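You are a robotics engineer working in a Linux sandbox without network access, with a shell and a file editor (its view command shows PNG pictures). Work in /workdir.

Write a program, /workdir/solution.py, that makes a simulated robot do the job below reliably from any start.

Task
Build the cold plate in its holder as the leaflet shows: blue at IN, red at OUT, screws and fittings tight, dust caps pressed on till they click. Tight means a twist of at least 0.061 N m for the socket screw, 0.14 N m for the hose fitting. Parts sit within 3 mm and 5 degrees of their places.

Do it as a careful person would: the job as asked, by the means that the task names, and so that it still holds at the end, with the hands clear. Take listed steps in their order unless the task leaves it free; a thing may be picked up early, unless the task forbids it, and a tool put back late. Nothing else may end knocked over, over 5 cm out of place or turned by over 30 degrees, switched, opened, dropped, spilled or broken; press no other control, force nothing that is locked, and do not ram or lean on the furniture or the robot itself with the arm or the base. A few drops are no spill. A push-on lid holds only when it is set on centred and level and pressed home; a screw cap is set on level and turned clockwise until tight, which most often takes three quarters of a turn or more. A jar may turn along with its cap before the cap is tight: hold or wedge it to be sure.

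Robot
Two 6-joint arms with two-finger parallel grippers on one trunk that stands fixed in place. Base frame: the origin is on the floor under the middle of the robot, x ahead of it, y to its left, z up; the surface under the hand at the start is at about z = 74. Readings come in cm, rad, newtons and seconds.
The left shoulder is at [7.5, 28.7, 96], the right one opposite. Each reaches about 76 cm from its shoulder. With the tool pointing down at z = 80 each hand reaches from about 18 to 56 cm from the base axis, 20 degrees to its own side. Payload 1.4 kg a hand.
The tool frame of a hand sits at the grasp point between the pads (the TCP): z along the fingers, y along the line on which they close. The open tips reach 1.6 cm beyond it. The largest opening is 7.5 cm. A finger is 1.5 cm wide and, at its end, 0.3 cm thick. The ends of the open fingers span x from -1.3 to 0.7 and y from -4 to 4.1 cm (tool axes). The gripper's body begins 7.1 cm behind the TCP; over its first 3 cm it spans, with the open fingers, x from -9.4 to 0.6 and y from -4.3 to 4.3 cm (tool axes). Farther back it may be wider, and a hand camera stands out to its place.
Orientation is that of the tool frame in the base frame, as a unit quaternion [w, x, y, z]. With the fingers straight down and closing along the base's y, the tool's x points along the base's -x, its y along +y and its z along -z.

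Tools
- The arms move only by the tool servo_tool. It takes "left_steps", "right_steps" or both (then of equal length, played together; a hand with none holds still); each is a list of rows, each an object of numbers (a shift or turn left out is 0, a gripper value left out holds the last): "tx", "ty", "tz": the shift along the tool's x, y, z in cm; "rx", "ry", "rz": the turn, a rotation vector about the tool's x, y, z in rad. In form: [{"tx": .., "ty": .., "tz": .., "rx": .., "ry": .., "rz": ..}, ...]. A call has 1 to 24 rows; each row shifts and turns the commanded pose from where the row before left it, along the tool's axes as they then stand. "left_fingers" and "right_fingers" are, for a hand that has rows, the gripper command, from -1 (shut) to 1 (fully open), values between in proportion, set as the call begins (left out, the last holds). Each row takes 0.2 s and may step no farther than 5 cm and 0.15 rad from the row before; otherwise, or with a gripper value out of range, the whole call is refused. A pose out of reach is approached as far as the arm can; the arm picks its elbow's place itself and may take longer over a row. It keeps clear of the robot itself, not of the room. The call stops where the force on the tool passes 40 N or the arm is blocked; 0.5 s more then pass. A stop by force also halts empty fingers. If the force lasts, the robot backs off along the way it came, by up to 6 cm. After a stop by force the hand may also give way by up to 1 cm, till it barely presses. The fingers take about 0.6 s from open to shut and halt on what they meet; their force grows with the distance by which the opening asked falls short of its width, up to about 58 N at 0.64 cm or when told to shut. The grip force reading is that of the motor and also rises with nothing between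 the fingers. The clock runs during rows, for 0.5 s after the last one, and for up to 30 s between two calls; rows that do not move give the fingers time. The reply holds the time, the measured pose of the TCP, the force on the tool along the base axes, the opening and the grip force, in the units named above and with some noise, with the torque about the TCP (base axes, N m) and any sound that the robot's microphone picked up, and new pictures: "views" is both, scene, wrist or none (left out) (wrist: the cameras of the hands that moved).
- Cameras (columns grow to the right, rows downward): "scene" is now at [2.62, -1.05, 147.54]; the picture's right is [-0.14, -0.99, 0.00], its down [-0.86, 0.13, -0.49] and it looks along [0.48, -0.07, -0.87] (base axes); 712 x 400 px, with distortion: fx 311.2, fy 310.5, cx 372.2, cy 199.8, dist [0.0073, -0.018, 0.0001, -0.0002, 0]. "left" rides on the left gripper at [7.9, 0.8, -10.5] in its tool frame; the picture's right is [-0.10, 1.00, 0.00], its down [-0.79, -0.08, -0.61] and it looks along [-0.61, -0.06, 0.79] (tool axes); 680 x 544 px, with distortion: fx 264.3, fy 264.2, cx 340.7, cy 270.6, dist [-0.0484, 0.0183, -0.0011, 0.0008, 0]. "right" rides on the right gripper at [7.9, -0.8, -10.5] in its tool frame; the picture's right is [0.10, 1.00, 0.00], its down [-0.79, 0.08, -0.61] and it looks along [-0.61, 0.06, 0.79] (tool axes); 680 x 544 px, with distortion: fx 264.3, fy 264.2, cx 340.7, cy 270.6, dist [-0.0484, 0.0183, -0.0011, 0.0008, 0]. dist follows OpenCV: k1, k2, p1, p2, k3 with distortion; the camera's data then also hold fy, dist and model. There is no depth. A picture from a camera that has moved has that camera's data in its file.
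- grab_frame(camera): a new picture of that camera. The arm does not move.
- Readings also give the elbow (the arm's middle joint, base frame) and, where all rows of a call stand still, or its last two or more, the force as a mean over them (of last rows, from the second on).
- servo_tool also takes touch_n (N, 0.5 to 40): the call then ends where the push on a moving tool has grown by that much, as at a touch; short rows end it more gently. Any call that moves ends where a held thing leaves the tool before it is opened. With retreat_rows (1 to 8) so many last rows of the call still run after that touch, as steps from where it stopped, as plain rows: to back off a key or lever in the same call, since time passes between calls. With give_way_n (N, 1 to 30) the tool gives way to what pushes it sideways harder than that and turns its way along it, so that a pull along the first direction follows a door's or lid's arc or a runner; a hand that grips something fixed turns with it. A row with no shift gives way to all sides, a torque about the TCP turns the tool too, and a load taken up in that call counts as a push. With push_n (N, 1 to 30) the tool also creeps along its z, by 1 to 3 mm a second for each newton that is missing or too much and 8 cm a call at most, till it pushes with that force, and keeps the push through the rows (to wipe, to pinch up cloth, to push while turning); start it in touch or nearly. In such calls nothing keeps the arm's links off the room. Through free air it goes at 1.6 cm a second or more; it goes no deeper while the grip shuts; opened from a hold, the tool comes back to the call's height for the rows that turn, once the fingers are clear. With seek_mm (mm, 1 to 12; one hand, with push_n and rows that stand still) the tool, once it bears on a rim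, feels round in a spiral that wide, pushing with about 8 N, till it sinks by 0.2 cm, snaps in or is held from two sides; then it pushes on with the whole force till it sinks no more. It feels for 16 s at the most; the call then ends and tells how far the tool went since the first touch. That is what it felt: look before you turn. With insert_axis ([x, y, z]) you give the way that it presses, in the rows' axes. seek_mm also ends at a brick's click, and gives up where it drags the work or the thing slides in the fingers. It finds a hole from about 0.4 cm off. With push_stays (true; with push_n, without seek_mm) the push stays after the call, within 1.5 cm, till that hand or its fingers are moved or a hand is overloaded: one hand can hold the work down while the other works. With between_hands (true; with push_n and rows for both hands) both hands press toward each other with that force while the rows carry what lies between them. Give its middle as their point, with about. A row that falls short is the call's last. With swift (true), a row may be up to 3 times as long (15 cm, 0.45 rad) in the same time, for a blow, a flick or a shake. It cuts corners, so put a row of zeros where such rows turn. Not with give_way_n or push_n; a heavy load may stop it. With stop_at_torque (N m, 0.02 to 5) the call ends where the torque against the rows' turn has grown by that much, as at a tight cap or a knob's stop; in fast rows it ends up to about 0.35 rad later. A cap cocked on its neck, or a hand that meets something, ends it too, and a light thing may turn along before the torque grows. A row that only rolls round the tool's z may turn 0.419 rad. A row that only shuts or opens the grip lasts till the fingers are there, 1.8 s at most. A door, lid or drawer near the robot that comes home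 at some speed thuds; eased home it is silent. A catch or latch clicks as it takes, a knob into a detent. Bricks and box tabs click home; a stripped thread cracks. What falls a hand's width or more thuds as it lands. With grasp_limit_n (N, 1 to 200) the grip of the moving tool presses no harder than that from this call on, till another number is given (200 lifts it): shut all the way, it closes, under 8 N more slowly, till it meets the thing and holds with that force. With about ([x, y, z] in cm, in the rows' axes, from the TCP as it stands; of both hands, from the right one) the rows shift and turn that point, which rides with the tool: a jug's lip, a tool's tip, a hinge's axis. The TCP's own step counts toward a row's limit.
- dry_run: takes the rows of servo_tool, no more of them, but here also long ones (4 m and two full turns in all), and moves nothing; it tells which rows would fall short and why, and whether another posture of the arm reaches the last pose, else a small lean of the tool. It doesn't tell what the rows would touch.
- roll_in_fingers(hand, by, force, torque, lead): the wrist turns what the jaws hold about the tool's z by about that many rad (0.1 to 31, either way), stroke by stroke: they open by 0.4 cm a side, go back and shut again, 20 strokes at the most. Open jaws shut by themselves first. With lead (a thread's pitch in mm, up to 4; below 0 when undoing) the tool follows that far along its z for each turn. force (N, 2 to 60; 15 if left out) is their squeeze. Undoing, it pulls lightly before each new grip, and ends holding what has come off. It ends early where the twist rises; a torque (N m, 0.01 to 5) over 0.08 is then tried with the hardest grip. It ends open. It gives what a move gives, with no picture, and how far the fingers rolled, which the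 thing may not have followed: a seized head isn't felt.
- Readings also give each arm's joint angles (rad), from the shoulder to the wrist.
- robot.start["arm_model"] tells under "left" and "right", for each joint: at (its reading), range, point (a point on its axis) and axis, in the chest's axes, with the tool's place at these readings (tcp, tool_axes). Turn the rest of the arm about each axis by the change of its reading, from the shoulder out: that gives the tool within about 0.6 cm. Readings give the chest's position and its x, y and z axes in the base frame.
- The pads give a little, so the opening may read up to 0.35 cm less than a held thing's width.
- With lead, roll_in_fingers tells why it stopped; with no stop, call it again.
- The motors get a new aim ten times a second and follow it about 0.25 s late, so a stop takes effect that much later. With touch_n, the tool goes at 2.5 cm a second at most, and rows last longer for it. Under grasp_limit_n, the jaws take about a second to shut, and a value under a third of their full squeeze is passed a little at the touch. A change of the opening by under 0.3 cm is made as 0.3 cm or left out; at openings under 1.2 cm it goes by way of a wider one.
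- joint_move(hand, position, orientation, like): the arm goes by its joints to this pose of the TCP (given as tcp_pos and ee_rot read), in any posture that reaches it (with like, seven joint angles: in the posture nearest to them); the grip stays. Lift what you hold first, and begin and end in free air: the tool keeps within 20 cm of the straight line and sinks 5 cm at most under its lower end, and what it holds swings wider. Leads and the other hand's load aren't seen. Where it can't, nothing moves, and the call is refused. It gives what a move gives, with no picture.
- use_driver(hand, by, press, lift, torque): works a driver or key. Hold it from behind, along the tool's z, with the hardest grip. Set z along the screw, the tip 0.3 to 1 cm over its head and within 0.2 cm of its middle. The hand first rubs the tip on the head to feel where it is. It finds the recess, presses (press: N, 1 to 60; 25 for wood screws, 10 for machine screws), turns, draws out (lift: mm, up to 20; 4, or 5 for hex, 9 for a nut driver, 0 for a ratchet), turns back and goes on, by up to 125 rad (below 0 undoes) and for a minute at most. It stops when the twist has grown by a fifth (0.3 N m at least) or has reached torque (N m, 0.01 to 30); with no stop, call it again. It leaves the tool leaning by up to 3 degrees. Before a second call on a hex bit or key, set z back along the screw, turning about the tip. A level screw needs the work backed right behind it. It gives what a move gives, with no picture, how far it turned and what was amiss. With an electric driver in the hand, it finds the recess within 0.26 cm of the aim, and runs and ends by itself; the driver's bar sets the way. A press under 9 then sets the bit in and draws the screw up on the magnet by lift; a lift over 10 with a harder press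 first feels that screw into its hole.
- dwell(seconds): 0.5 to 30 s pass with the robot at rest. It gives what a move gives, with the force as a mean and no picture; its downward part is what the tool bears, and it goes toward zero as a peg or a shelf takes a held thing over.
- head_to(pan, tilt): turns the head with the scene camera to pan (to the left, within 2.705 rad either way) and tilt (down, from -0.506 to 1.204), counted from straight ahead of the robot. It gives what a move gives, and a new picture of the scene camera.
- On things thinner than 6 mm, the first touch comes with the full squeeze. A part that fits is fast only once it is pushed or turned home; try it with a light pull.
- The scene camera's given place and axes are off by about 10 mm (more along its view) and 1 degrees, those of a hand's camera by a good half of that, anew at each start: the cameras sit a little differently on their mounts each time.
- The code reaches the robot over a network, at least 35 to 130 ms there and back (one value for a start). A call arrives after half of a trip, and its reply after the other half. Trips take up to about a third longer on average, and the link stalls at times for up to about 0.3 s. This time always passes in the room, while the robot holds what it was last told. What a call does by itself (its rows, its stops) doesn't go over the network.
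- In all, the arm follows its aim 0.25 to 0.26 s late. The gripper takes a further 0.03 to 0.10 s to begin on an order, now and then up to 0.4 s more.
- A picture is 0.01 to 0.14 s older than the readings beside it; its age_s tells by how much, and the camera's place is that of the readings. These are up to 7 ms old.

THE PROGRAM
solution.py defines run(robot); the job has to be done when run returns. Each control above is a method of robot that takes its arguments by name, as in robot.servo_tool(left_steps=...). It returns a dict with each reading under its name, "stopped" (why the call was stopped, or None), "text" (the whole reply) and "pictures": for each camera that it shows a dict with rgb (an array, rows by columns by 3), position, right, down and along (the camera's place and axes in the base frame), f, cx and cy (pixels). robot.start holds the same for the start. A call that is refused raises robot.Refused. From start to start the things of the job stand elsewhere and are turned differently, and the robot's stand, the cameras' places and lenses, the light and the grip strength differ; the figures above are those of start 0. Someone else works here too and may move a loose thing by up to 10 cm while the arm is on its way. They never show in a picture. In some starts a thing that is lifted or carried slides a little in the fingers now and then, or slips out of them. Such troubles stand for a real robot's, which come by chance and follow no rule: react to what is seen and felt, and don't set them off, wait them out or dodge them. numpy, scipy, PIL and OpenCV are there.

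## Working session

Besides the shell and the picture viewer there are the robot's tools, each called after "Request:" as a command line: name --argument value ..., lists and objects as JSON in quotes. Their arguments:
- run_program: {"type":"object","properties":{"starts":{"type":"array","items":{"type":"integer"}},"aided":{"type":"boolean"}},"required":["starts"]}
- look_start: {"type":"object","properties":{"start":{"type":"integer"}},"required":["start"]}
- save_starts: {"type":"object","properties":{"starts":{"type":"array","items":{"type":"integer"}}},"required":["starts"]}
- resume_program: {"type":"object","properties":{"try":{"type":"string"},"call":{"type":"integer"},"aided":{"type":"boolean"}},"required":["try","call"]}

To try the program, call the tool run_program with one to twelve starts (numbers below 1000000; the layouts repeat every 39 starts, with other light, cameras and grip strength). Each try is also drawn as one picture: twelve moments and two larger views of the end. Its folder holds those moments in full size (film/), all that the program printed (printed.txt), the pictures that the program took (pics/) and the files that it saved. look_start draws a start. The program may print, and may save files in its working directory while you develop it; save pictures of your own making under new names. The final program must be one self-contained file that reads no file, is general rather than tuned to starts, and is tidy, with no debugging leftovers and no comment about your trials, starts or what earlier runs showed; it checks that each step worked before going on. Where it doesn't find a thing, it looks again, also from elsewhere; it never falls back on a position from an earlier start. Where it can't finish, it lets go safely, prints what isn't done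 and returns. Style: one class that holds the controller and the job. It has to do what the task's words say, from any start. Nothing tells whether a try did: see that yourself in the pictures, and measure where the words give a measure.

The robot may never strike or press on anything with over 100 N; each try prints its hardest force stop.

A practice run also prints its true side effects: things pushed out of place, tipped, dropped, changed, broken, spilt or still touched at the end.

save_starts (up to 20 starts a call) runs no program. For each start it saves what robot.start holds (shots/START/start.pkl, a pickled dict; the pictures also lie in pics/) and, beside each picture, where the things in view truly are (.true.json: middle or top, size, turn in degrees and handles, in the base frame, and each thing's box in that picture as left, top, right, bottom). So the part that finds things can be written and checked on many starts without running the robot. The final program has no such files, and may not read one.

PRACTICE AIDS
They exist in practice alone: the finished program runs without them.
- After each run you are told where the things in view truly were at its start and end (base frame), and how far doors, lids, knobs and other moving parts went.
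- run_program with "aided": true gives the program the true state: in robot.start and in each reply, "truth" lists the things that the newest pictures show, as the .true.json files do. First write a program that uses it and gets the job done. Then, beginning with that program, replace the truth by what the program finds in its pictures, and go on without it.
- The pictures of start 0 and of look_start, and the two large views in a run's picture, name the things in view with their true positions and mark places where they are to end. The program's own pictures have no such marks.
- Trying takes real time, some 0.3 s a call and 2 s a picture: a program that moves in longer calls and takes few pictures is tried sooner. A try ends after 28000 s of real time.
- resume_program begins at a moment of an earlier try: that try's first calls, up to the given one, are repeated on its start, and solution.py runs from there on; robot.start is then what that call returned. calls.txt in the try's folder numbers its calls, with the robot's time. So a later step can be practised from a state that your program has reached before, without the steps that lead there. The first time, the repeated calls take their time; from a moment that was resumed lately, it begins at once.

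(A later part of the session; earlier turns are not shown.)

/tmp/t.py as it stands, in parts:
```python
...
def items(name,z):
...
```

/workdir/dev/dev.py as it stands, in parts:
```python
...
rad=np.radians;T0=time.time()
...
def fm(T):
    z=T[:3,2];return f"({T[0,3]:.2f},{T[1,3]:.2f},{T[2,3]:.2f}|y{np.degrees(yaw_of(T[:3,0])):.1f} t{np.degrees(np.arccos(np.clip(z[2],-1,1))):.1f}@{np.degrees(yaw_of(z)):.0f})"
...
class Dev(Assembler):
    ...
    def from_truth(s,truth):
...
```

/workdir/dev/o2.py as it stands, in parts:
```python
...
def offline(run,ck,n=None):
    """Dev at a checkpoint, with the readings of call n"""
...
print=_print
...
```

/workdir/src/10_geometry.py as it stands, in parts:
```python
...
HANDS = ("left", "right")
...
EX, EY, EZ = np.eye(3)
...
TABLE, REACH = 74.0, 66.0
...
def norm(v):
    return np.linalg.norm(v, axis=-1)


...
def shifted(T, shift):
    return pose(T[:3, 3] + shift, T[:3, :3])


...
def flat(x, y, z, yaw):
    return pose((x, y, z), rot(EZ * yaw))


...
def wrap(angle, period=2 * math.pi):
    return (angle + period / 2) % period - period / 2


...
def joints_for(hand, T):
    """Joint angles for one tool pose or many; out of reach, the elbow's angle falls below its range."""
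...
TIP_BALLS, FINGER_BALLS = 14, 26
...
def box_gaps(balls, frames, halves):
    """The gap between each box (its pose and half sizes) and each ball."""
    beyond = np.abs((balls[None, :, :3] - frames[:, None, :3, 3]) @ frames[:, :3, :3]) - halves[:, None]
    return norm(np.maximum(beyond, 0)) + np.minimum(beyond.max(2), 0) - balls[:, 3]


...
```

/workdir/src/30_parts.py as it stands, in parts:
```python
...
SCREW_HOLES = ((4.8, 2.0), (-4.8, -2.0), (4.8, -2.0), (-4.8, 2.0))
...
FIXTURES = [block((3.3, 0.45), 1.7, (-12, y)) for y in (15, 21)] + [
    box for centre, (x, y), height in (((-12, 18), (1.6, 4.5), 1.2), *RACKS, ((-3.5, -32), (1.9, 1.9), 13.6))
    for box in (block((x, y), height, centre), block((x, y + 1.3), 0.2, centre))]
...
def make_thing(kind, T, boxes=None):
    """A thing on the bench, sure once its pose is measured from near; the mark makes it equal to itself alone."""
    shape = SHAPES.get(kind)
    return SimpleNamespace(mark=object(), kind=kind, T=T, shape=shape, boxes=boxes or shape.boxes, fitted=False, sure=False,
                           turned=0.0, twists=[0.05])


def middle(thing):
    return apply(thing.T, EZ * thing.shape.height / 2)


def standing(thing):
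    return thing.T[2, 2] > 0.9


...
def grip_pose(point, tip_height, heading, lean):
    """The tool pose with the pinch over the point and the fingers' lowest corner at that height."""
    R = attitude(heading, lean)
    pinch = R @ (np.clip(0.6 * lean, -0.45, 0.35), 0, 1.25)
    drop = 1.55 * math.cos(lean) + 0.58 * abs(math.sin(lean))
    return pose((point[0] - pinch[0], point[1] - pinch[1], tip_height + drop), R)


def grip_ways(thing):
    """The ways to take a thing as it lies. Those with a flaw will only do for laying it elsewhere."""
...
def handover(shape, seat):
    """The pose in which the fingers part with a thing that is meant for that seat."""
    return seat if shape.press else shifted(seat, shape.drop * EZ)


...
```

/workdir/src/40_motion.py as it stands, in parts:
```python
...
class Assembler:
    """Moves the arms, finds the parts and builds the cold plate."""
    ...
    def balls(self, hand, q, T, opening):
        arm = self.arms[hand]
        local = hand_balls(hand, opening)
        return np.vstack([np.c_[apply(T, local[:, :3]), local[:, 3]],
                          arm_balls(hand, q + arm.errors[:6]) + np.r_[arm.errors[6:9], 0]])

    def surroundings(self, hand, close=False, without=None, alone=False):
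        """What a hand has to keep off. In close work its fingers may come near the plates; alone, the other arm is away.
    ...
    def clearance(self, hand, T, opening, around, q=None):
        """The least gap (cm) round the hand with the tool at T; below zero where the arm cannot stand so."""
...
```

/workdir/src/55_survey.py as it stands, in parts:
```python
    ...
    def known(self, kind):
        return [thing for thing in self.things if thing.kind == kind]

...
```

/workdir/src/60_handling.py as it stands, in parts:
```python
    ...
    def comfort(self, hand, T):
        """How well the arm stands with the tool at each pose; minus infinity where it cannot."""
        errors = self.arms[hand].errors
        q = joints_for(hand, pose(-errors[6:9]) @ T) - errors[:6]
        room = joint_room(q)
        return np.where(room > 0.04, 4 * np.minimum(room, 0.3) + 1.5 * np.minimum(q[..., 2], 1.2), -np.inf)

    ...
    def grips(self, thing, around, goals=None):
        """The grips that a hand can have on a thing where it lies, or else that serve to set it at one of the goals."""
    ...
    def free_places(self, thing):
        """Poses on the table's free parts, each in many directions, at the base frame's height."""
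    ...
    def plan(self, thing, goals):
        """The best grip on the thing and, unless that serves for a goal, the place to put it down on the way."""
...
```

```bash
cd /workdir; ls runs/045_start80 | tr '\n' ' '; grep -n "plan\|PRINT" runs/045_start80/o.txt | tail -22 | cut -c1-170
```

```text
calls.txt ck_1004.pkl ck_1058.pkl ck_1122.pkl ck_1166.pkl ck_157.pkl ck_373.pkl ck_38.pkl ck_422.pkl ck_466.pkl ck_507.pkl ck_584.pkl ck_645.pkl ck_684.pkl ck_721.pkl ck_783.pkl ck_838.pkl ck_892.pkl ck_948.pkl film film.png o.txt pics printed.txt solution.py t.txt time.txt v 459:[1195] plan blue cap (58.57,12.71,74.79|y97.7 t90.4@-80) NONE
460:[1195] plan red cap (30.36,0.92,74.90|y0.1 t89.5@0) left way0 lean5 m7.32 f0.0 VIA (30.37,0.10,74.70|y30.0 t90.0@30)
471:[1222] plan blue cap (58.43,12.63,74.88|y97.6 t90.4@-80) NONE
472:[1222] plan red cap (30.47,0.09,74.72|y-151.6 t90.3@31) left way5 lean-10 m7.06 f0.0 VIA (24.60,0.10,74.70|y150.1 t90.0@150)
483:[1247] plan blue cap (58.58,12.73,74.83|y97.2 t90.7@-81) NONE
484:[1247] plan red cap (22.71,1.07,74.85|y152.9 t90.2@-30) left way0 lean5 m7.32 f0.0 VIA (30.37,0.10,74.70|y30.0 t90.0@30)
495:[1271] plan blue cap (58.91,12.55,74.56|y-82.6 t89.5@-87) NONE
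496:[1271] plan red cap (30.67,0.36,74.78|y28.0 t89.2@30) right way0 lean5 m7.05 f0.0 VIA (30.37,0.10,74.70|y30.0 t90.0@30)
507:[1303] plan blue cap (58.54,12.77,74.79|y97.7 t90.4@-79) NONE
508:[1303] plan red cap (30.27,0.10,74.80|y28.5 t89.4@31) left way0 lean5 m6.63 f0.0 VIA (30.37,0.10,74.70|y30.0 t90.0@30)
519:[1328] plan blue cap (58.44,12.68,74.86|y99.5 t90.3@-78) NONE
520:[1328] plan red cap (30.33,0.33,74.57|y31.5 t89.9@30) left way15 lean5 m6.31 f0.6 VIA (22.87,0.10,74.70|y30.0 t90.0@30)
531:[1352] plan blue cap (58.83,12.45,74.63|y98.7 t90.1@-82) NONE
532:[1352] plan red cap (22.61,0.16,74.73|y-161.5 t90.7@30) left way5 lean5 m7.29 f0.0 VIA (22.87,0.10,74.70|y30.0 t90.0@30)
543:[1378] plan blue cap (58.44,12.78,74.82|y-76.1 t89.9@-81) NONE
544:[1378] plan red cap (22.67,0.29,74.74|y4.9 t89.5@30) right way0 lean-7 m7.18 f0.0 VIA (22.87,0.10,74.70|y30.0 t90.0@30)
555:[1407] plan blue cap (58.56,12.77,74.84|y96.0 t90.2@-81) NONE
556:[1407] plan red cap (22.73,-0.10,74.76|y-152.2 t90.3@30) left way0 lean2 m7.04 f0.0 VIA (22.87,0.10,74.70|y30.0 t90.0@30)
567:[1433] plan blue cap (58.56,12.69,74.81|y-78.1 t89.9@-82) NONE
568:[1433] plan red cap (22.71,0.53,74.68|y162.5 t90.4@30) right way10 lean7 m6.63 f0.6 VIA (30.27,0.34,74.70|y15.0 t90.0@15)
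579:[1463] plan blue cap (58.47,12.73,74.83|y99.8 t90.7@-78) NONE
580:[1463] plan red cap (30.06,0.54,74.78|y9.7 t89.6@15) right way0 lean33 m6.13 f0.0 VIA (30.37,0.10,74.70|y30.0 t90.0@30)
```

```bash
cd /workdir; cat > /tmp/t1.py <<'E'
exec(open('/workdir/dev/o2.py').read())
s=offline('045_start80',1166)
for t in s.things: print(t.kind,fm(t.T),t.fitted)
t=s.known('blue cap')[0]
print(middle(t))
for h in HANDS:
    ar=s.surroundings(h,False,t,alone=True)
    best=[]
    for n,w in enumerate(grip_ways(t)):
        for lean in np.arange(-.62,1.3,.05):
            T=grip_pose(w.point,w.tips,w.heading,lean)
            c=s.comfort(h,T)
            if c>0:
                e=s.arms[h].errors
                op=w.width+.7+3*w.skew
                g=[s.clearance(h,S,op,ar,joints_for(h,shifted(S,-e[6:9]))-e[:6]) for S in (T,shifted(T,3.5*EZ))]
                best.append((round(min(g),2),np.round(g,2),n,round(lean,2),round(float(c),2),round(np.degrees(w.heading))))
    best.sort(key=lambda b:-b[0]);print(h,len(best),best[:6])
E
python /tmp/t1.py
```

```text
holder (40.73,9.10,74.00|y1.2 t0.0@0) True
fixtures (40.73,9.10,74.00|y1.2 t0.0@0) False
leaflet (61.00,36.19,74.00|y5.8 t0.0@0) False
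leaflet (61.68,-12.94,74.00|y179.4 t0.0@0) False
gasket (40.73,9.13,75.55|y91.1 t0.0@0) True
manifold (40.77,9.16,75.75|y-89.0 t0.0@0) True
base (40.75,9.10,74.80|y91.2 t0.0@0) True
fin (40.69,11.21,75.30|y91.0 t0.0@0) True
red fitting (40.82,6.76,76.90|y106.0 t0.0@0) True
blue cap (58.73,12.86,74.71|y96.8 t90.6@-80) False
red cap (48.50,-9.22,74.88|y134.0 t89.3@134) False
screw (38.86,4.32,75.16|y-119.0 t0.0@0) True
screw (42.69,13.99,75.16|y16.0 t0.0@0) True
fin (40.78,6.96,75.30|y-88.8 t0.0@0) True
screw (42.86,4.39,75.16|y-29.0 t0.0@0) True
screw (38.69,13.92,75.16|y-74.0 t0.0@0) True
blue fitting (40.73,11.56,76.90|y76.0 t0.0@0) True
[58.9  11.88 74.7 ]
left 230 [(np.float64(-0.87), array([-0.87, -0.34]), 10, np.float64(0.98), 3.0, 10), (np.float64(-0.87), array([-0.87, -0.12]), 11, np.float64(0.98), 3.0, 20), (np.float64(-0.87), array([-0.87,  0.28]), 13, np.float64(0.98), 2.91, 31), (np.float64(-0.9), array([-0.9 , -0.25]), 30, np.float64(0.98), 3.0, 10), (np.float64(-0.9), array([-0.9 , -0.07]), 31, np.float64(0.98), 3.0, 20), (np.float64(-0.9), array([-0.9, -0.7]), 33, np.float64(0.93), 2.83, 31)]
right 62 [(np.float64(-0.44), array([-0.23, -0.44]), 13, np.float64(0.88), 1.51, 31), (np.float64(-0.57), array([-0.57,  0.2 ]), 33, np.float64(0.93), 2.32, 31), (np.float64(-0.59), array([-0.19, -0.59]), 33, np.float64(0.88), 1.52, 31), (np.float64(-0.68), array([-0.68,  0.28]), 33, np.float64(0.98), 2.5, 31), (np.float64(-0.87), array([-0.87, -0.09]), 10, np.float64(0.98), 1.52, 10), (np.float64(-0.87), array([-0.87,  0.32]), 11, np.float64(0.98), 2.38, 20)]
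```

View /workdir/runs/045_start80/film.png

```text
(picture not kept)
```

```bash
cd /workdir; grep -n "def hand_balls" -A22 src/10_geometry.py; cat > /tmp/t1.py <<'E'
exec(open('/workdir/dev/o2.py').read())
s=offline('045_start80',1166)
t=s.known('blue cap')[0]
names=[f'{x.kind}{i}' for x in s.things if x is not t for i,_ in enumerate(x.boxes)]+['robot']*9
for h in HANDS:
    ar=s.surroundings(h,False,t,alone=True)
    best=[]
    for n,w in enumerate(grip_ways(t)):
        for lean in np.arange(-.62,1.5,.05):
            T=grip_pose(w.point,w.tips,w.heading,lean)
            c=s.comfort(h,T)
            if c>0:
                e=s.arms[h].errors
                op=w.width+.7+3*w.skew
                out=[]
                for S in (T,shifted(T,3.5*EZ)):
                    q=joints_for(h,shifted(S,-e[6:9]))-e[:6];b=s.balls(h,q,S,op);g=box_gaps(b,ar.frames,ar.halves);i,j=np.unravel_index(g.argmin(),g.shape)
                    out.append((round(float(g.min()),2),names[i],int(j),round(float((b[TIP_BALLS:,2]-b[TIP_BALLS:,3]).min()-TABLE),1)))
                best.append((min(out[0][0],out[1][0]),out,n,round(float(lean),2),round(float(c),2),round(np.degrees(w.heading))))
    best.sort(key=lambda b:-b[0]);print(h,len(best));[print(b) for b in best[:5]+best[10:60:10]]
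E
python /tmp/t1.py
```

```text
175:def hand_balls(hand, opening):
176-    """Balls (x, y, z, radius) in the tool frame that outline the gripper; the fingers come first."""
177-    finger = ((0.57, 0.0, 1.55, 0), (0.57, 0.28, 1.55, 0), (-0.6, 0.0, 1.55, 0), (-0.6, 0.28, 1.55, 0),
178-              (0.32, 0.25, 0.5, 0.25), (-1.0, 0.17, 0.8, 0.17), (-1.55, 0.25, 0, 0.25), (0.2, 0.4, -0.6, 0.37),
179-              (0.1, 0.5, -1.7, 0.47), (-0.2, 0.85, -3.2, 0.77), (-0.5, 1.2, -4.7, 1.07), (-2.2, 0.3, -0.8, 0.3),
180-              (-2.85, 0.4, -1.6, 0.35), (-3.65, 0.5, -2.5, 0.4), (-4.4, 0.6, -3.4, 0.45), (-5.5, 0.65, -4.2, 0.6),
181-              (-6.6, 0.7, -5.1, 0.8), (-8.2, 1.0, -6.6, 1.7))
182-    balls = [(x, s * (opening / 2 + y), z, r) for x, y, z, r in finger for s in (1, -1)]
183-    balls += [(x, y, -8.6, 1.7) for x in (-7.9, -4.4, -0.9) for y in (-3.2, 0, 3.2)]
184-    balls += [(-4.4, 0, z, 3.6) for z in (-12, -16.6)]
185-    balls += [(x, y + 0.8 * SIDE[hand], z, 0.6) for y in (-1.7, 0, 1.7)
186-              for x, z in ((9.3, -10.7), (9.3, -12.8), (6.8, -11.6), (3.5, -11.5))]
187-    return np.array(balls)
188-
189-
190-def arm_balls(hand, q):
191-    """Balls in the base frame that outline the wrist's motors, the forearm and the elbow."""
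192-    points, axes, _, frames = arm_chain(hand, q)
193-    outward = SIDE[hand] * axes[4]
194-    centres = [points[4] + 3.5 * outward, points[4] + 7.5 * outward, points[3] + 4 * outward]
195-    centres += [points[3] - back * frames[3][:, 0] for back in (0, 4.5, 9, 13.5, 18.5)] + [points[2]]
196-    return np.c_[centres, [4.0] * 7 + [5.5] * 2]
197-
left 294
(0.07, [(0.25, 'red fitting2', 62, -7.4), (0.07, 'holder0', 57, -3.9)], 13, 1.43, 3.0, 31)
(-0.13, [(-0.13, 'holder0', 58, -5.3), (-0.01, 'holder0', 48, -1.8)], 13, 1.28, 3.0, 31)
(-0.28, [(0.1, 'holder0', 58, -7.0), (-0.28, 'holder0', 57, -3.5)], 33, 1.43, 3.0, 31)
(-0.31, [(-0.31, 'holder0', 54, -5.3), (-0.01, 'holder0', 48, -1.8)], 10, 1.28, 3.0, 10)
(-0.31, [(-0.31, 'holder0', 58, -5.3), (-0.01, 'holder0', 48, -1.8)], 11, 1.28, 3.0, 20)
(-0.63, [(-0.35, 'holder0', 54, -6.7), (-0.63, 'holder0', 49, -3.2)], 10, 1.38, 3.0, 10)
(-0.7, [(-0.7, 'base0', 52, -0.9), (-0.12, 'manifold0', 55, 2.6)], 11, 0.98, 3.0, 20)
(-0.82, [(-0.19, 'leaflet1', 18, -4.6), (-0.82, 'holder0', 48, -1.1)], 10, 1.23, 3.0, 10)
(-0.88, [(-0.22, 'leaflet1', 18, -2.0), (-0.88, 'manifold0', 48, 1.5)], 30, 1.08, 3.0, 10)
(-0.92, [(-0.92, 'holder0', 47, -0.1), (0.18, 'manifold0', 55, 3.4)], 11, 0.93, 3.0, 20)
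right 102
(0.35, [(0.35, 'leaflet0', 17, -7.4), (0.38, 'holder0', 57, -3.9)], 13, 1.43, 3.0, 31)
(0.18, [(0.63, 'leaflet2', 42, -7.0), (0.18, 'holder0', 57, -3.5)], 33, 1.43, 3.0, 31)
(-0.01, [(0.6, 'holder0', 58, -5.3), (-0.01, 'holder0', 52, -1.8)], 13, 1.28, 3.0, 31)
(-0.07, [(0.5, 'leaflet0', 17, -6.7), (-0.07, 'holder0', 57, -3.2)], 13, 1.38, 3.0, 31)
(-0.07, [(0.56, 'holder0', 58, -6.3), (-0.07, 'holder0', 57, -2.8)], 33, 1.38, 3.0, 31)
(-0.31, [(-0.31, 'holder0', 58, -5.3), (-0.01, 'holder0', 48, -1.8)], 10, 1.28, 2.75, 10)
(-0.53, [(-0.53, 'holder0', 57, -2.8), (-0.06, 'holder0', 55, 0.7)], 33, 1.13, 2.85, 31)
(-0.66, [(-0.28, 'holder0', 58, -6.0), (-0.66, 'holder0', 57, -2.5)], 11, 1.33, 2.97, 20)
(-0.82, [(-0.19, 'leaflet1', 18, -4.6), (-0.82, 'holder0', 48, -1.1)], 10, 1.23, 2.7, 10)
(-0.88, [(-0.19, 'holder0', 53, -2.0), (-0.88, 'manifold0', 56, 1.5)], 31, 1.08, 2.65, 20)
```

```bash
cd /workdir; cat dev/pl.py; ls dev; ls shots | tr '\n' ' '
```

```text
exec(open('/workdir/dev/o2.py').read())
import json
def world(n,seed=0):
    rng=np.random.default_rng(n+100*seed);seen={}
    for c in ['scene','right','left']:
        for t in json.load(open(f'/workdir/shots/{n}/pics/000_{c}.true.json'))['things']: seen[(t['name'],tuple(t.get('centre',t.get('top',[]))))]=t
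    tt=[t for t in seen.values() if 'centre' in t]
    for t in tt:
        if t['name']=='socket screw' or (seed and t['name'] in('dust cap','hose fitting')): t['yaw']=rng.uniform(-180,180)
    s=Dev(SimpleNamespace(start=pickle.load(open(f'/workdir/shots/{n}/start.pkl','rb'))));s.say=lambda *a:None
    s.from_truth(tt)
    for a in s.arms.values(): a.errors[:6]=rng.normal(size=6)*[.008,.008,.008,.035,.035,.035]
    return s
def jobs(s):
    seat=s.holder.T@flat(0,0,.8,-np.pi/2);two=(0,np.pi);many=np.arange(0,6.28,.262)
    yield 'base',[seat@flat(0,0,0,y) for y in two]
    for x in(2.1,-2.1): yield 'fin',[seat@flat(x,0,.5,y) for y in two]
    yield 'gasket',[seat@flat(0,0,.75,y) for y in two]
    yield 'manifold',[seat@flat(0,0,.95,0)]
    for x,y in SCREW_HOLES: yield 'screw',[seat@flat(x,y,2.55-.5,a) for a in many]
    for x in(2.4,-2.4): yield 'blue fitting',[seat@flat(x,0,2.55-.1,a) for a in many]
    for x in(2.4,-2.4): yield 'blue cap',[seat@flat(x,0,5.3-.5,a) for a in many]
if __name__=='__main__':
  for n in eval(sys.argv[1]):
    s=world(n,int(sys.argv[2]));out=[];t0=time.time()
    for k,goals in jobs(s):
        ts=[t for t in s.things if t.kind==k and not t.fitted]
        if not ts: continue
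        t=ts[0];w=k.split()[-1][0].upper().replace('F','f' if k=='fin' else 'F');c=middle(t)
        for leg in range(4):
            g,p=Assembler.plan(s,t,goals)
            if not g: w+=f'!!({c[0]:.0f},{c[1]:.0f})';break
            w+=f'{g.hand[0]}{np.degrees(g.lean):.0f}'+(f'({g.flaw:.1f})' if g.flaw>.4 else '')
            if p is None:break
            t.T=p;w+='^' if t.shape.profile and standing(t) else '>'
        t.T=goals[0] if not t.shape.profile else shifted(goals[0],EZ*{'screw':-1.7,'blue fitting':-.35,'blue cap':-1.2}[k]);t.fitted=True;out.append(w)
    print(n,s.holder.T[:2,3].round(),' '.join(out),f'{time.time()-t0:.0f}s',flush=True)
an.py
build.py
cal.pkl
dev.py
e1.py
e10.py
e11.py
e12.py
e13.py
e14.py
e15.py
e2.py
e20.py
e21.py
e3.py
e4.py
e5.py
e6.py
e7.py
e8.py
e9.py
ed.py
fast.py
fing.pkl
fs.py
full.py
ins.py
jl.py
kfit.py
kfit2.py
kfit3.py
kin.py
lib0.py
lib1.py
mf.py
mont.py
mounts.pkl
ns.py
o2.py
off.py
ol.sh
pl.py
plall.sh
quick.py
rs.py
sm.py
sv.py
sv_all.py
tab.py
tl.py
tm.py
0 1 10 11 12 13 14 15 16 17 18 19 2 20 21 22 23 24 25 26 27 28 29 3 30 31 32 33 34 35 36 37 38 39 4 5 6 7 8 9 
```

```bash
cd /workdir; cat > dev/pl.py <<'E'
exec(open('/workdir/dev/o2.py').read())
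import json
def world(n,seed=0):
    rng=np.random.default_rng(n+100*seed);seen={}
    for c in ['scene','right','left']:
        for t in json.load(open(f'/workdir/shots/{n}/pics/000_{c}.true.json'))['things']: seen[(t['name'],tuple(t.get('centre',t.get('top',[]))))]=t
    tt=[t for t in seen.values() if 'centre' in t]
    for t in tt:
        if t['name']=='socket screw' or (seed and t['name'] in('dust cap','hose fitting')): t['yaw']=rng.uniform(-180,180)
    s=Dev(SimpleNamespace(start=pickle.load(open(f'/workdir/shots/{n}/start.pkl','rb'))));s.say=lambda *a:None
    s.from_truth(tt)
    s.things=[t for t in s.things if t.shape or t.boxes is FIXTURES]
    s.things.append(make_thing('leaflet',s.holder.T@flat(21,-22.5,0,np.pi)))
    s.things+=[make_thing('leaflet',flat(*t['centre'][:2],74,rad(t['yaw']+90))) for t in tt if 'leaflet' in t['name']][:1]
    for a in s.arms.values(): a.errors[:6]=rng.normal(size=6)*[.008,.008,.008,.035,.035,.035]
    return s
def jobs(s):
    seat=s.holder.T@flat(0,0,.8,-np.pi/2);two=(0,np.pi);many=np.arange(0,6.28,.262)
    yield 'base',[seat@flat(0,0,0,y) for y in two]
    for x in(2.1,-2.1): yield 'fin',[seat@flat(x,0,.5,y) for y in two]
    yield 'gasket',[seat@flat(0,0,.75,y) for y in two]
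    yield 'manifold',[seat@flat(0,0,.95,0)]
    for x,y in SCREW_HOLES: yield 'screw',[seat@flat(x,y,2.55-1.85,a) for a in many]
    for x in(2.4,-2.4): yield 'blue fitting',[seat@flat(x,0,2.5,a) for a in many]
    for x in(2.4,-2.4): yield 'blue cap',[seat@flat(x,0,3.6,a) for a in many]
if __name__=='__main__':
  for n in eval(sys.argv[1]):
    s=world(n,int(sys.argv[2]));out=[];t0=time.time()
    for k,goals in jobs(s):
        ts=[t for t in s.things if t.kind==k and not t.fitted]
        if not ts: continue
        t=ts[0];w=k.split()[-1][0].upper().replace('F','f' if k=='fin' else 'F');c=middle(t)-s.holder.T[:3,3]
        for leg in range(4):
            g,p=Assembler.plan(s,t,[handover(t.shape,x) for x in goals])
            if not g: w+=f'!!({c[0]:.0f},{c[1]:.0f})';break
            if len(sys.argv)>3: w+=f'{g.hand[0]}{np.degrees(g.lean):.0f}'+(f'({g.flaw:.1f})' if g.flaw>.4 else '')
            if p is None:break
            t.T=p;w+='^' if t.shape.profile and standing(t) else '>'
        t.T=goals[0] if not t.shape.profile else shifted(goals[0],EZ*{'screw':-.3,'blue fitting':-.35,'blue cap':0}[k]);t.fitted=True;out.append(w)
    print(n,s.holder.T[:2,3].round(),''.join(out),f'{time.time()-t0:.0f}s',flush=True)
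E
export OMP_NUM_THREADS=1 OPENBLAS_NUM_THREADS=1; (timeout 560 python dev/pl.py 'range(0,39,2)' 0 > /tmp/p0.txt 2>&1 &  timeout 560 python dev/pl.py 'range(1,39,2)' 0 > /tmp/p1.txt 2>&1; wait); sort -n /tmp/p0.txt /tmp/p1.txt
```

```text
0 [48. -2.] BffGM>S>SS>SFF>C>C 36s
1 [48.  3.] BffGM>S>SSSFFCC> 31s
2 [44.  8.] BffGMSSSS>FFCC> 31s
3 [38. -2.] BffGMS>S>S>S>F>F>CC 57s
4 [54.  8.] BffGM>SS>S>S>F>F>C>C> 41s
5 [58.  3.] B>f>fGMSSS>S>FFC>C> 30s
6 [38. -7.] Bff!!(-18,20)GM>S>S>S!!(-20,-13)S!!(-16,-18)FF>C>C 57s
7 [44.  3.] BffGM>SSSSFFC>C 33s
8 [54.  8.] BffGMSSSSF>FC>C 21s
9 [48. -2.] BffGMSSS>SFFC>C> 32s
10 [54.  3.] BffGM>SS>S>S>F!!(1,2)F>C>C 37s
11 [54.  3.] BffGMSS>SSF>FC>C> 31s
12 [48. 13.] BffGMSS>SS>FFCC 34s
13 [44.  3.] BffGM>S>SSSFFC>C> 39s
14 [44. -7.] BffGMS>S>SS>F>FCC 47s
15 [48. -2.] BffGMSSS!!(-11,-21)S>FFC>C> 33s
16 [54.  8.] BffGMS>S>S>SFF>C 33s
17 [48. 13.] B!!(-2,22)ffGMSSSS>FF>C>C 38s
18 [38. -2.] BffGMSSSS>FFC>C 37s
19 [38.  8.] BffGMS>SSS>F>FC>C 48s
20 [44. 13.] BffGMSSS>SFF>C>C> 47s
21 [48.  8.] BffGMSSSS>F>F>C>C> 36s
22 [58.  3.] B>f>fGMSSS>S>F>FC>C> 32s
23 [48.  8.] BffGMSS>SS>F>F>CC> 39s
24 [54. -2.] BffGMSSSS>FFCC> 22s
25 [54. -2.] BffGM>SSSS!!(-7,-32)F>F>C>C 24s
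26 [38.  3.] Bf!!(-18,22)fGM>SSS>SF>FCC 38s
27 [48. 13.] BffGMSSS>SF>F>C>C 35s
28 [54.  3.] BffGM>SS>S>S>F>F>CC 43s
29 [44. -2.] BffGM>S>SSSF>FC>C 39s
```

```bash
cd /workdir; cat > /tmp/t2.py <<'E'
import json,pickle,glob,numpy as np
for n in (2,):
    seen={}
    for c in ['scene','right','left']:
        for t in json.load(open(f'/workdir/shots/{n}/pics/000_{c}.true.json'))['things']: seen[(t['name'],tuple(t.get('centre',t.get('top',[]))))]=t
    print(n,[(k[0][:6],k[1],t.get('yaw'),t.get('tilt')) for k,t in seen.items()])
f=sorted(glob.glob('runs/045_start80/v/*.pkl'),key=lambda f:int(f.split('/')[-1][:-4]))
seen={}
for x in f[:24]:
    for t in pickle.load(open(x,'rb'))['truth'] or []: seen[(t['name'],tuple(t.get('centre',t.get('top',[]))))]=t
print([(k[0][:6],k[1],t.get('yaw'),t.get('tilt')) for k,t in seen.items()])
E
python /tmp/t2.py; grep -n "blue cap" runs/045_start80/o.txt | head -3 | cut -c1-200
```

```text
2 [('copper', (42.0, 26.3, 74.9), 132.0, 0), ('skived', (31.1, 7.6, 74.6), 50.0, 0), ('skived', (45.7, -19.4, 74.6), -176.0, 0), ('fibre ', (31.5, 26.0, 75.8), -90.0, 0), ('manifo', (31.0, 42.3, 74.8), 34.0, 0), ('socket', (34.1, 0.0, 74.3), 169.0, 85), ('socket', (25.6, 9.3, 74.3), 48.0, 85), ('socket', (27.5, 1.8, 74.3), -169.0, 85), ('socket', (41.4, -17.5, 74.3), -174.0, 85), ('hose f', (38.5, -7.6, 76.3), -90.0, 0), ('dust c', (61.4, 10.2, 74.7), 97.0, 90), ('hose f', (42.3, -9.4, 75.1), 132.0, 90), ('dust c', (50.2, -9.7, 74.7), -48.0, 90), ('hex dr', (40.1, -24.1, 80.9), -90.0, 2), ('fansin', (65.6, -15.0, 87.3), 90.0, 0), ('cold p', (64.3, 35.9, 87.3), -84.0, 0)]
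[('copper', (42.0, 26.3, 74.9), 132.0, 0), ('skived', (31.1, 7.6, 74.6), 50.0, 0), ('skived', (45.7, -19.4, 74.6), -176.0, 0), ('fibre ', (31.5, 26.0, 75.8), -90.0, 0), ('manifo', (31.0, 42.3, 74.8), 34.0, 0), ('socket', (34.1, 0.0, 74.3), 169.0, 85), ('socket', (25.6, 9.3, 74.3), 48.0, 85), ('socket', (27.5, 1.8, 74.3), -169.0, 85), ('socket', (41.4, -17.5, 74.3), -174.0, 85), ('hose f', (38.5, -7.6, 76.3), -90.0, 0), ('dust c', (61.4, 10.2, 74.7), 97.0, 90), ('hose f', (42.3, -9.4, 75.1), 132.0, 90), ('dust c', (50.2, -9.7, 74.7), -48.0, 90), ('hex dr', (40.1, -24.1, 80.9), -90.0, 2), ('cold p', (64.3, 35.9, 87.3), -84.0, 0), ('fansin', (65.6, -15.0, 87.3), 90.0, 0)]
12:[95] inspect blue cap True 0.81 s0.7 (58.73,12.86,74.71|y96.8 t90.6@-80) TRUE d[-3.25 -2.05  0.04] y97.0 t90 z[74.0, 75.4]
447:[1166] plan blue cap (58.73,12.86,74.71|y96.8 t90.6@-80) NONE
457:[1191] inspect blue cap True 0.81 s0.5 (58.57,12.71,74.79|y97.7 t90.4@-80) TRUE d[-1.73 -0.55 -0.84] y97.0 t90 z[74.0, 75.4]
```

```bash
cd /workdir; grep -n "ROBOT_BOXES" -B1 -A3 src/10_geometry.py | head -20; cat > dev/why.py <<'E'
__name__='x';exec(open('/workdir/dev/pl.py').read())
def why(s,t,top=3):
  names=[f'{x.kind}{i}' for x in s.things if x is not t for i,_ in enumerate(x.boxes)]+[f'robot{i}' for i in range(9)]
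  print(t.kind,fm(t.T))
  for h in HANDS:
    ar=s.surroundings(h,False,t,alone=True);best=[]
    for n,w in enumerate(grip_ways(t)):
        for lean in np.arange(-.92,1.2,.05):
            T=grip_pose(w.point,w.tips,w.heading,lean);c=s.comfort(h,T)
            if c>0:
                e=s.arms[h].errors;op=min(w.width+.7+3*w.skew,7.5);out=[]
                for S in (T,shifted(T,3.5*EZ)):
                    q=joints_for(h,shifted(S,-e[6:9]))-e[:6];b=s.balls(h,q,S,op);g=box_gaps(b,ar.frames,ar.halves);i,j=np.unravel_index(g.argmin(),g.shape)
                    out+=[(round(float(g.min()),2),names[i],int(j)),(round(float((b[TIP_BALLS:,2]-b[TIP_BALLS:,3]).min()-TABLE),2),'table',0)]
                best.append((min(out),n,round(float(lean),2),round(float(c),2),round(np.degrees(wrap(w.heading)))))
    best.sort(key=lambda b:-b[0][0]);print(' ',h,len(best),*best[:top])
if len(sys.argv)>1:
  for n,k,x,y in eval(sys.argv[1]):
    s=world(n,0);t=min([t for t in s.things if k in t.kind],key=lambda t:norm(middle(t)[:2]-s.holder.T[:2,3]-(x,y)));print(n,end=' ');why(s,t)
E
export OMP_NUM_THREADS=1 OPENBLAS_NUM_THREADS=1; (timeout 400 python dev/pl.py 'range(30,39)' 0 > /tmp/p0.txt 2>&1 & python dev/why.py "[(6,'fin',-18,20),(6,'screw',-20,-13),(6,'screw',-16,-18),(26,'fin',-18,22),(15,'screw',-11,-21),(17,'base',-2,22),(25,'screw',-7,-32)]"; wait); cat /tmp/p0.txt
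```

```text
169-# The trunk, the neck and the shoulders, with the margin that the robot itself keeps round them.
170:ROBOT_BOXES = [(pose((0, 0, 70)), (17, 45, 22.3)), (pose((0, 0, 120)), (7, 9, 40)),
171-               (pose((6, 30, 100)), (9, 8, 11)), (pose((6, -30, 100)), (9, 8, 11))]
172-TIP_BALLS, FINGER_BALLS = 14, 26
173-
6 fin (20.60,13.30,74.00|y123.0 t0.0@0)
  left 428 ((-0.05, 'gasket0', 22), 7, -0.32, 3.0, -67) ((-0.12, 'robot0', 47), 7, -0.27, 3.0, -67) ((-0.16, 'gasket0', 22), 7, -0.37, 3.0, -67)
  right 323 ((0.08, 'fixture1', 15), 0, 0.93, 3.0, 123) ((0.04, 'fixture1', 15), 3, 0.88, 3.0, 144) ((0.03, 'robot0', 34), 3, 0.83, 3.0, 144)
6 screw (18.09,-19.42,74.16|y-47.1 t84.0@-47)
  left 980 ((-0.26, 'holder0', 51), 79, 0.93, 1.56, -158) ((-0.3, 'robot0', 35), 77, 0.93, 2.86, -147) ((-0.35, 'table', 0), 37, 0.93, 2.86, -147)
  right 1587 ((-0.32, 'fixture6', 26), 43, -0.62, 3.0, -27) ((-0.36, 'robot0', 2), 31, -0.57, 3.0, 53) ((-0.36, 'robot0', 2), 71, -0.57, 3.0, 53)
6 screw (22.05,-23.85,74.18|y-45.2 t85.0@-45)
  left 606 ((-0.69, 'fixture6', 4), 44, 0.43, 2.18, -66) ((-0.7, 'fixture6', 8), 35, 0.58, 0.95, -135) ((-0.7, 'fixture6', 8), 75, 0.58, 0.93, -135)
  right 1512 ((-0.32, 'fixture6', 12), 60, -0.37, 3.0, -45) ((-0.4, 'fixture6', 22), 20, -0.37, 3.0, -45) ((-0.4, 'fixture6', 12), 22, -0.32, 3.0, -55)
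26 fin (20.00,24.70,74.00|y-118.0 t0.0@0)
  left 274 ((0.11, 'robot0', 55), 5, -0.67, 3.0, 62) ((-0.04, 'robot0', 55), 6, -0.67, 3.0, 72) ((-0.1, 'robot0', 47), 13, -0.52, 3.0, -7)
  right 132 ((0.15, 'table', 0), 17, 0.93, 2.54, 142) ((-0.22, 'robot0', 34), 17, 0.88, 2.5, 142) ((-0.46, 'robot0', 47), 12, -0.57, 1.67, -38)
15 screw (36.65,-21.69,74.16|y-56.0 t84.0@-56)
  left 408 ((-0.11, 'fixture6', 9), 0, 0.58, 1.71, -56) ((-0.11, 'fixture6', 9), 40, 0.58, 1.69, -56) ((-0.12, 'fixture6', 9), 40, 0.63, 2.41, -56)
  right 2028 ((-0.07, 'fixture6', 9), 0, -0.02, 3.0, -56) ((-0.07, 'fixture6', 9), 0, 0.03, 3.0, -56) ((-0.07, 'fixture6', 9), 0, 0.08, 3.0, -56)
17 base (46.50,34.50,74.00|y-90.0 t0.0@0)
  left 315 ((1.82, 'table', 0), 8, -0.17, 2.9, 111) ((1.8, 'fixture1', 25), 4, -0.17, 1.99, -111) ((1.72, 'table', 0), 4, -0.22, 2.06, -111)
  right 0
25 screw (45.99,-33.01,74.18|y-47.5 t85.0@-48)
  left 0
  right 1429 ((0.05, 'fixture8', 3), 29, -0.47, 2.23, 112) ((0.05, 'fixture8', 3), 69, -0.47, 2.23, 112) ((0.03, 'fixture8', 15), 29, -0.42, 2.17, 112)
30 [48.  8.] BffGM>SSSSFF>C>C> 29s
31 [48.  3.] BffGM>SS>SS>F>F>C>C 40s
32 [44.  3.] BffGMSS>SSFFCC> 34s
33 [54. -7.] BffGM>S>SSSF>FCC> 28s
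34 [44. -2.] BffGM>S>SSSFF>CC> 42s
35 [48. -2.] BffGM>SSS>SF>FCC> 35s
36 [58. 13.] BffGM>SSSS>FF>CC> 25s
37 [54.  3.] B>ffGM>SS>SS>FF>C>C> 36s
38 [54.  3.] BffGMS>SS>S>FF>C>C> 38s
```

```bash
cd /workdir; export OMP_NUM_THREADS=1 OPENBLAS_NUM_THREADS=1; cat > /tmp/t3.py <<'E'
import sys;sys.argv=sys.argv[:1];exec(open('/workdir/dev/why.py').read())
s=world(17,0);t=s.known('base')[0]
print([(x.kind[:6],(middle(x)-s.holder.T[:3,3])[:2].round().tolist()) for x in s.things if x.shape])
around={h:s.surroundings(h,True,t,alone=True) for h in HANDS}
g=s.grips(t,around);print(len(g),sorted({(x.hand,x.way) for x in g}),[(x.way,round(x.lean,2),round(x.merit,1)) for x in g if not x.flaw])
f=s.free_places(t);print(len(f),np.unique(f[:,:2,3].round()-s.holder.T[:2,3].round(),axis=0).tolist() if len(f) else '')
E
python /tmp/t3.py
```

```text
[('base', [-2.0, 22.0]), ('fin', [-10.0, -2.0]), ('fin', [-16.0, -8.0]), ('holder', [0.0, 0.0]), ('gasket', [-12.0, 18.0]), ('manifo', [-12.0, 38.0]), ('screw', [-12.0, -7.0]), ('screw', [-21.0, -9.0]), ('screw', [-19.0, -14.0]), ('screw', [-17.0, -21.0]), ('blue f', [-5.0, -16.0]), ('blue c', [6.0, -18.0]), ('blue f', [-18.0, -29.0]), ('blue c', [6.0, -27.0]), ('leafle', [21.0, -22.0]), ('leafle', [16.0, 21.0])]
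91 [('left', 0), ('left', 1), ('left', 2), ('left', 3), ('left', 4), ('left', 5), ('left', 6), ('left', 7), ('left', 8), ('left', 9)] [(0, np.float64(-0.62), np.float64(6.0)), (5, np.float64(-0.62), np.float64(6.0)), (5, np.float64(-0.57), np.float64(6.5)), (0, np.float64(-0.57), np.float64(5.7)), (5, np.float64(-0.52), np.float64(6.1))]
0 
```

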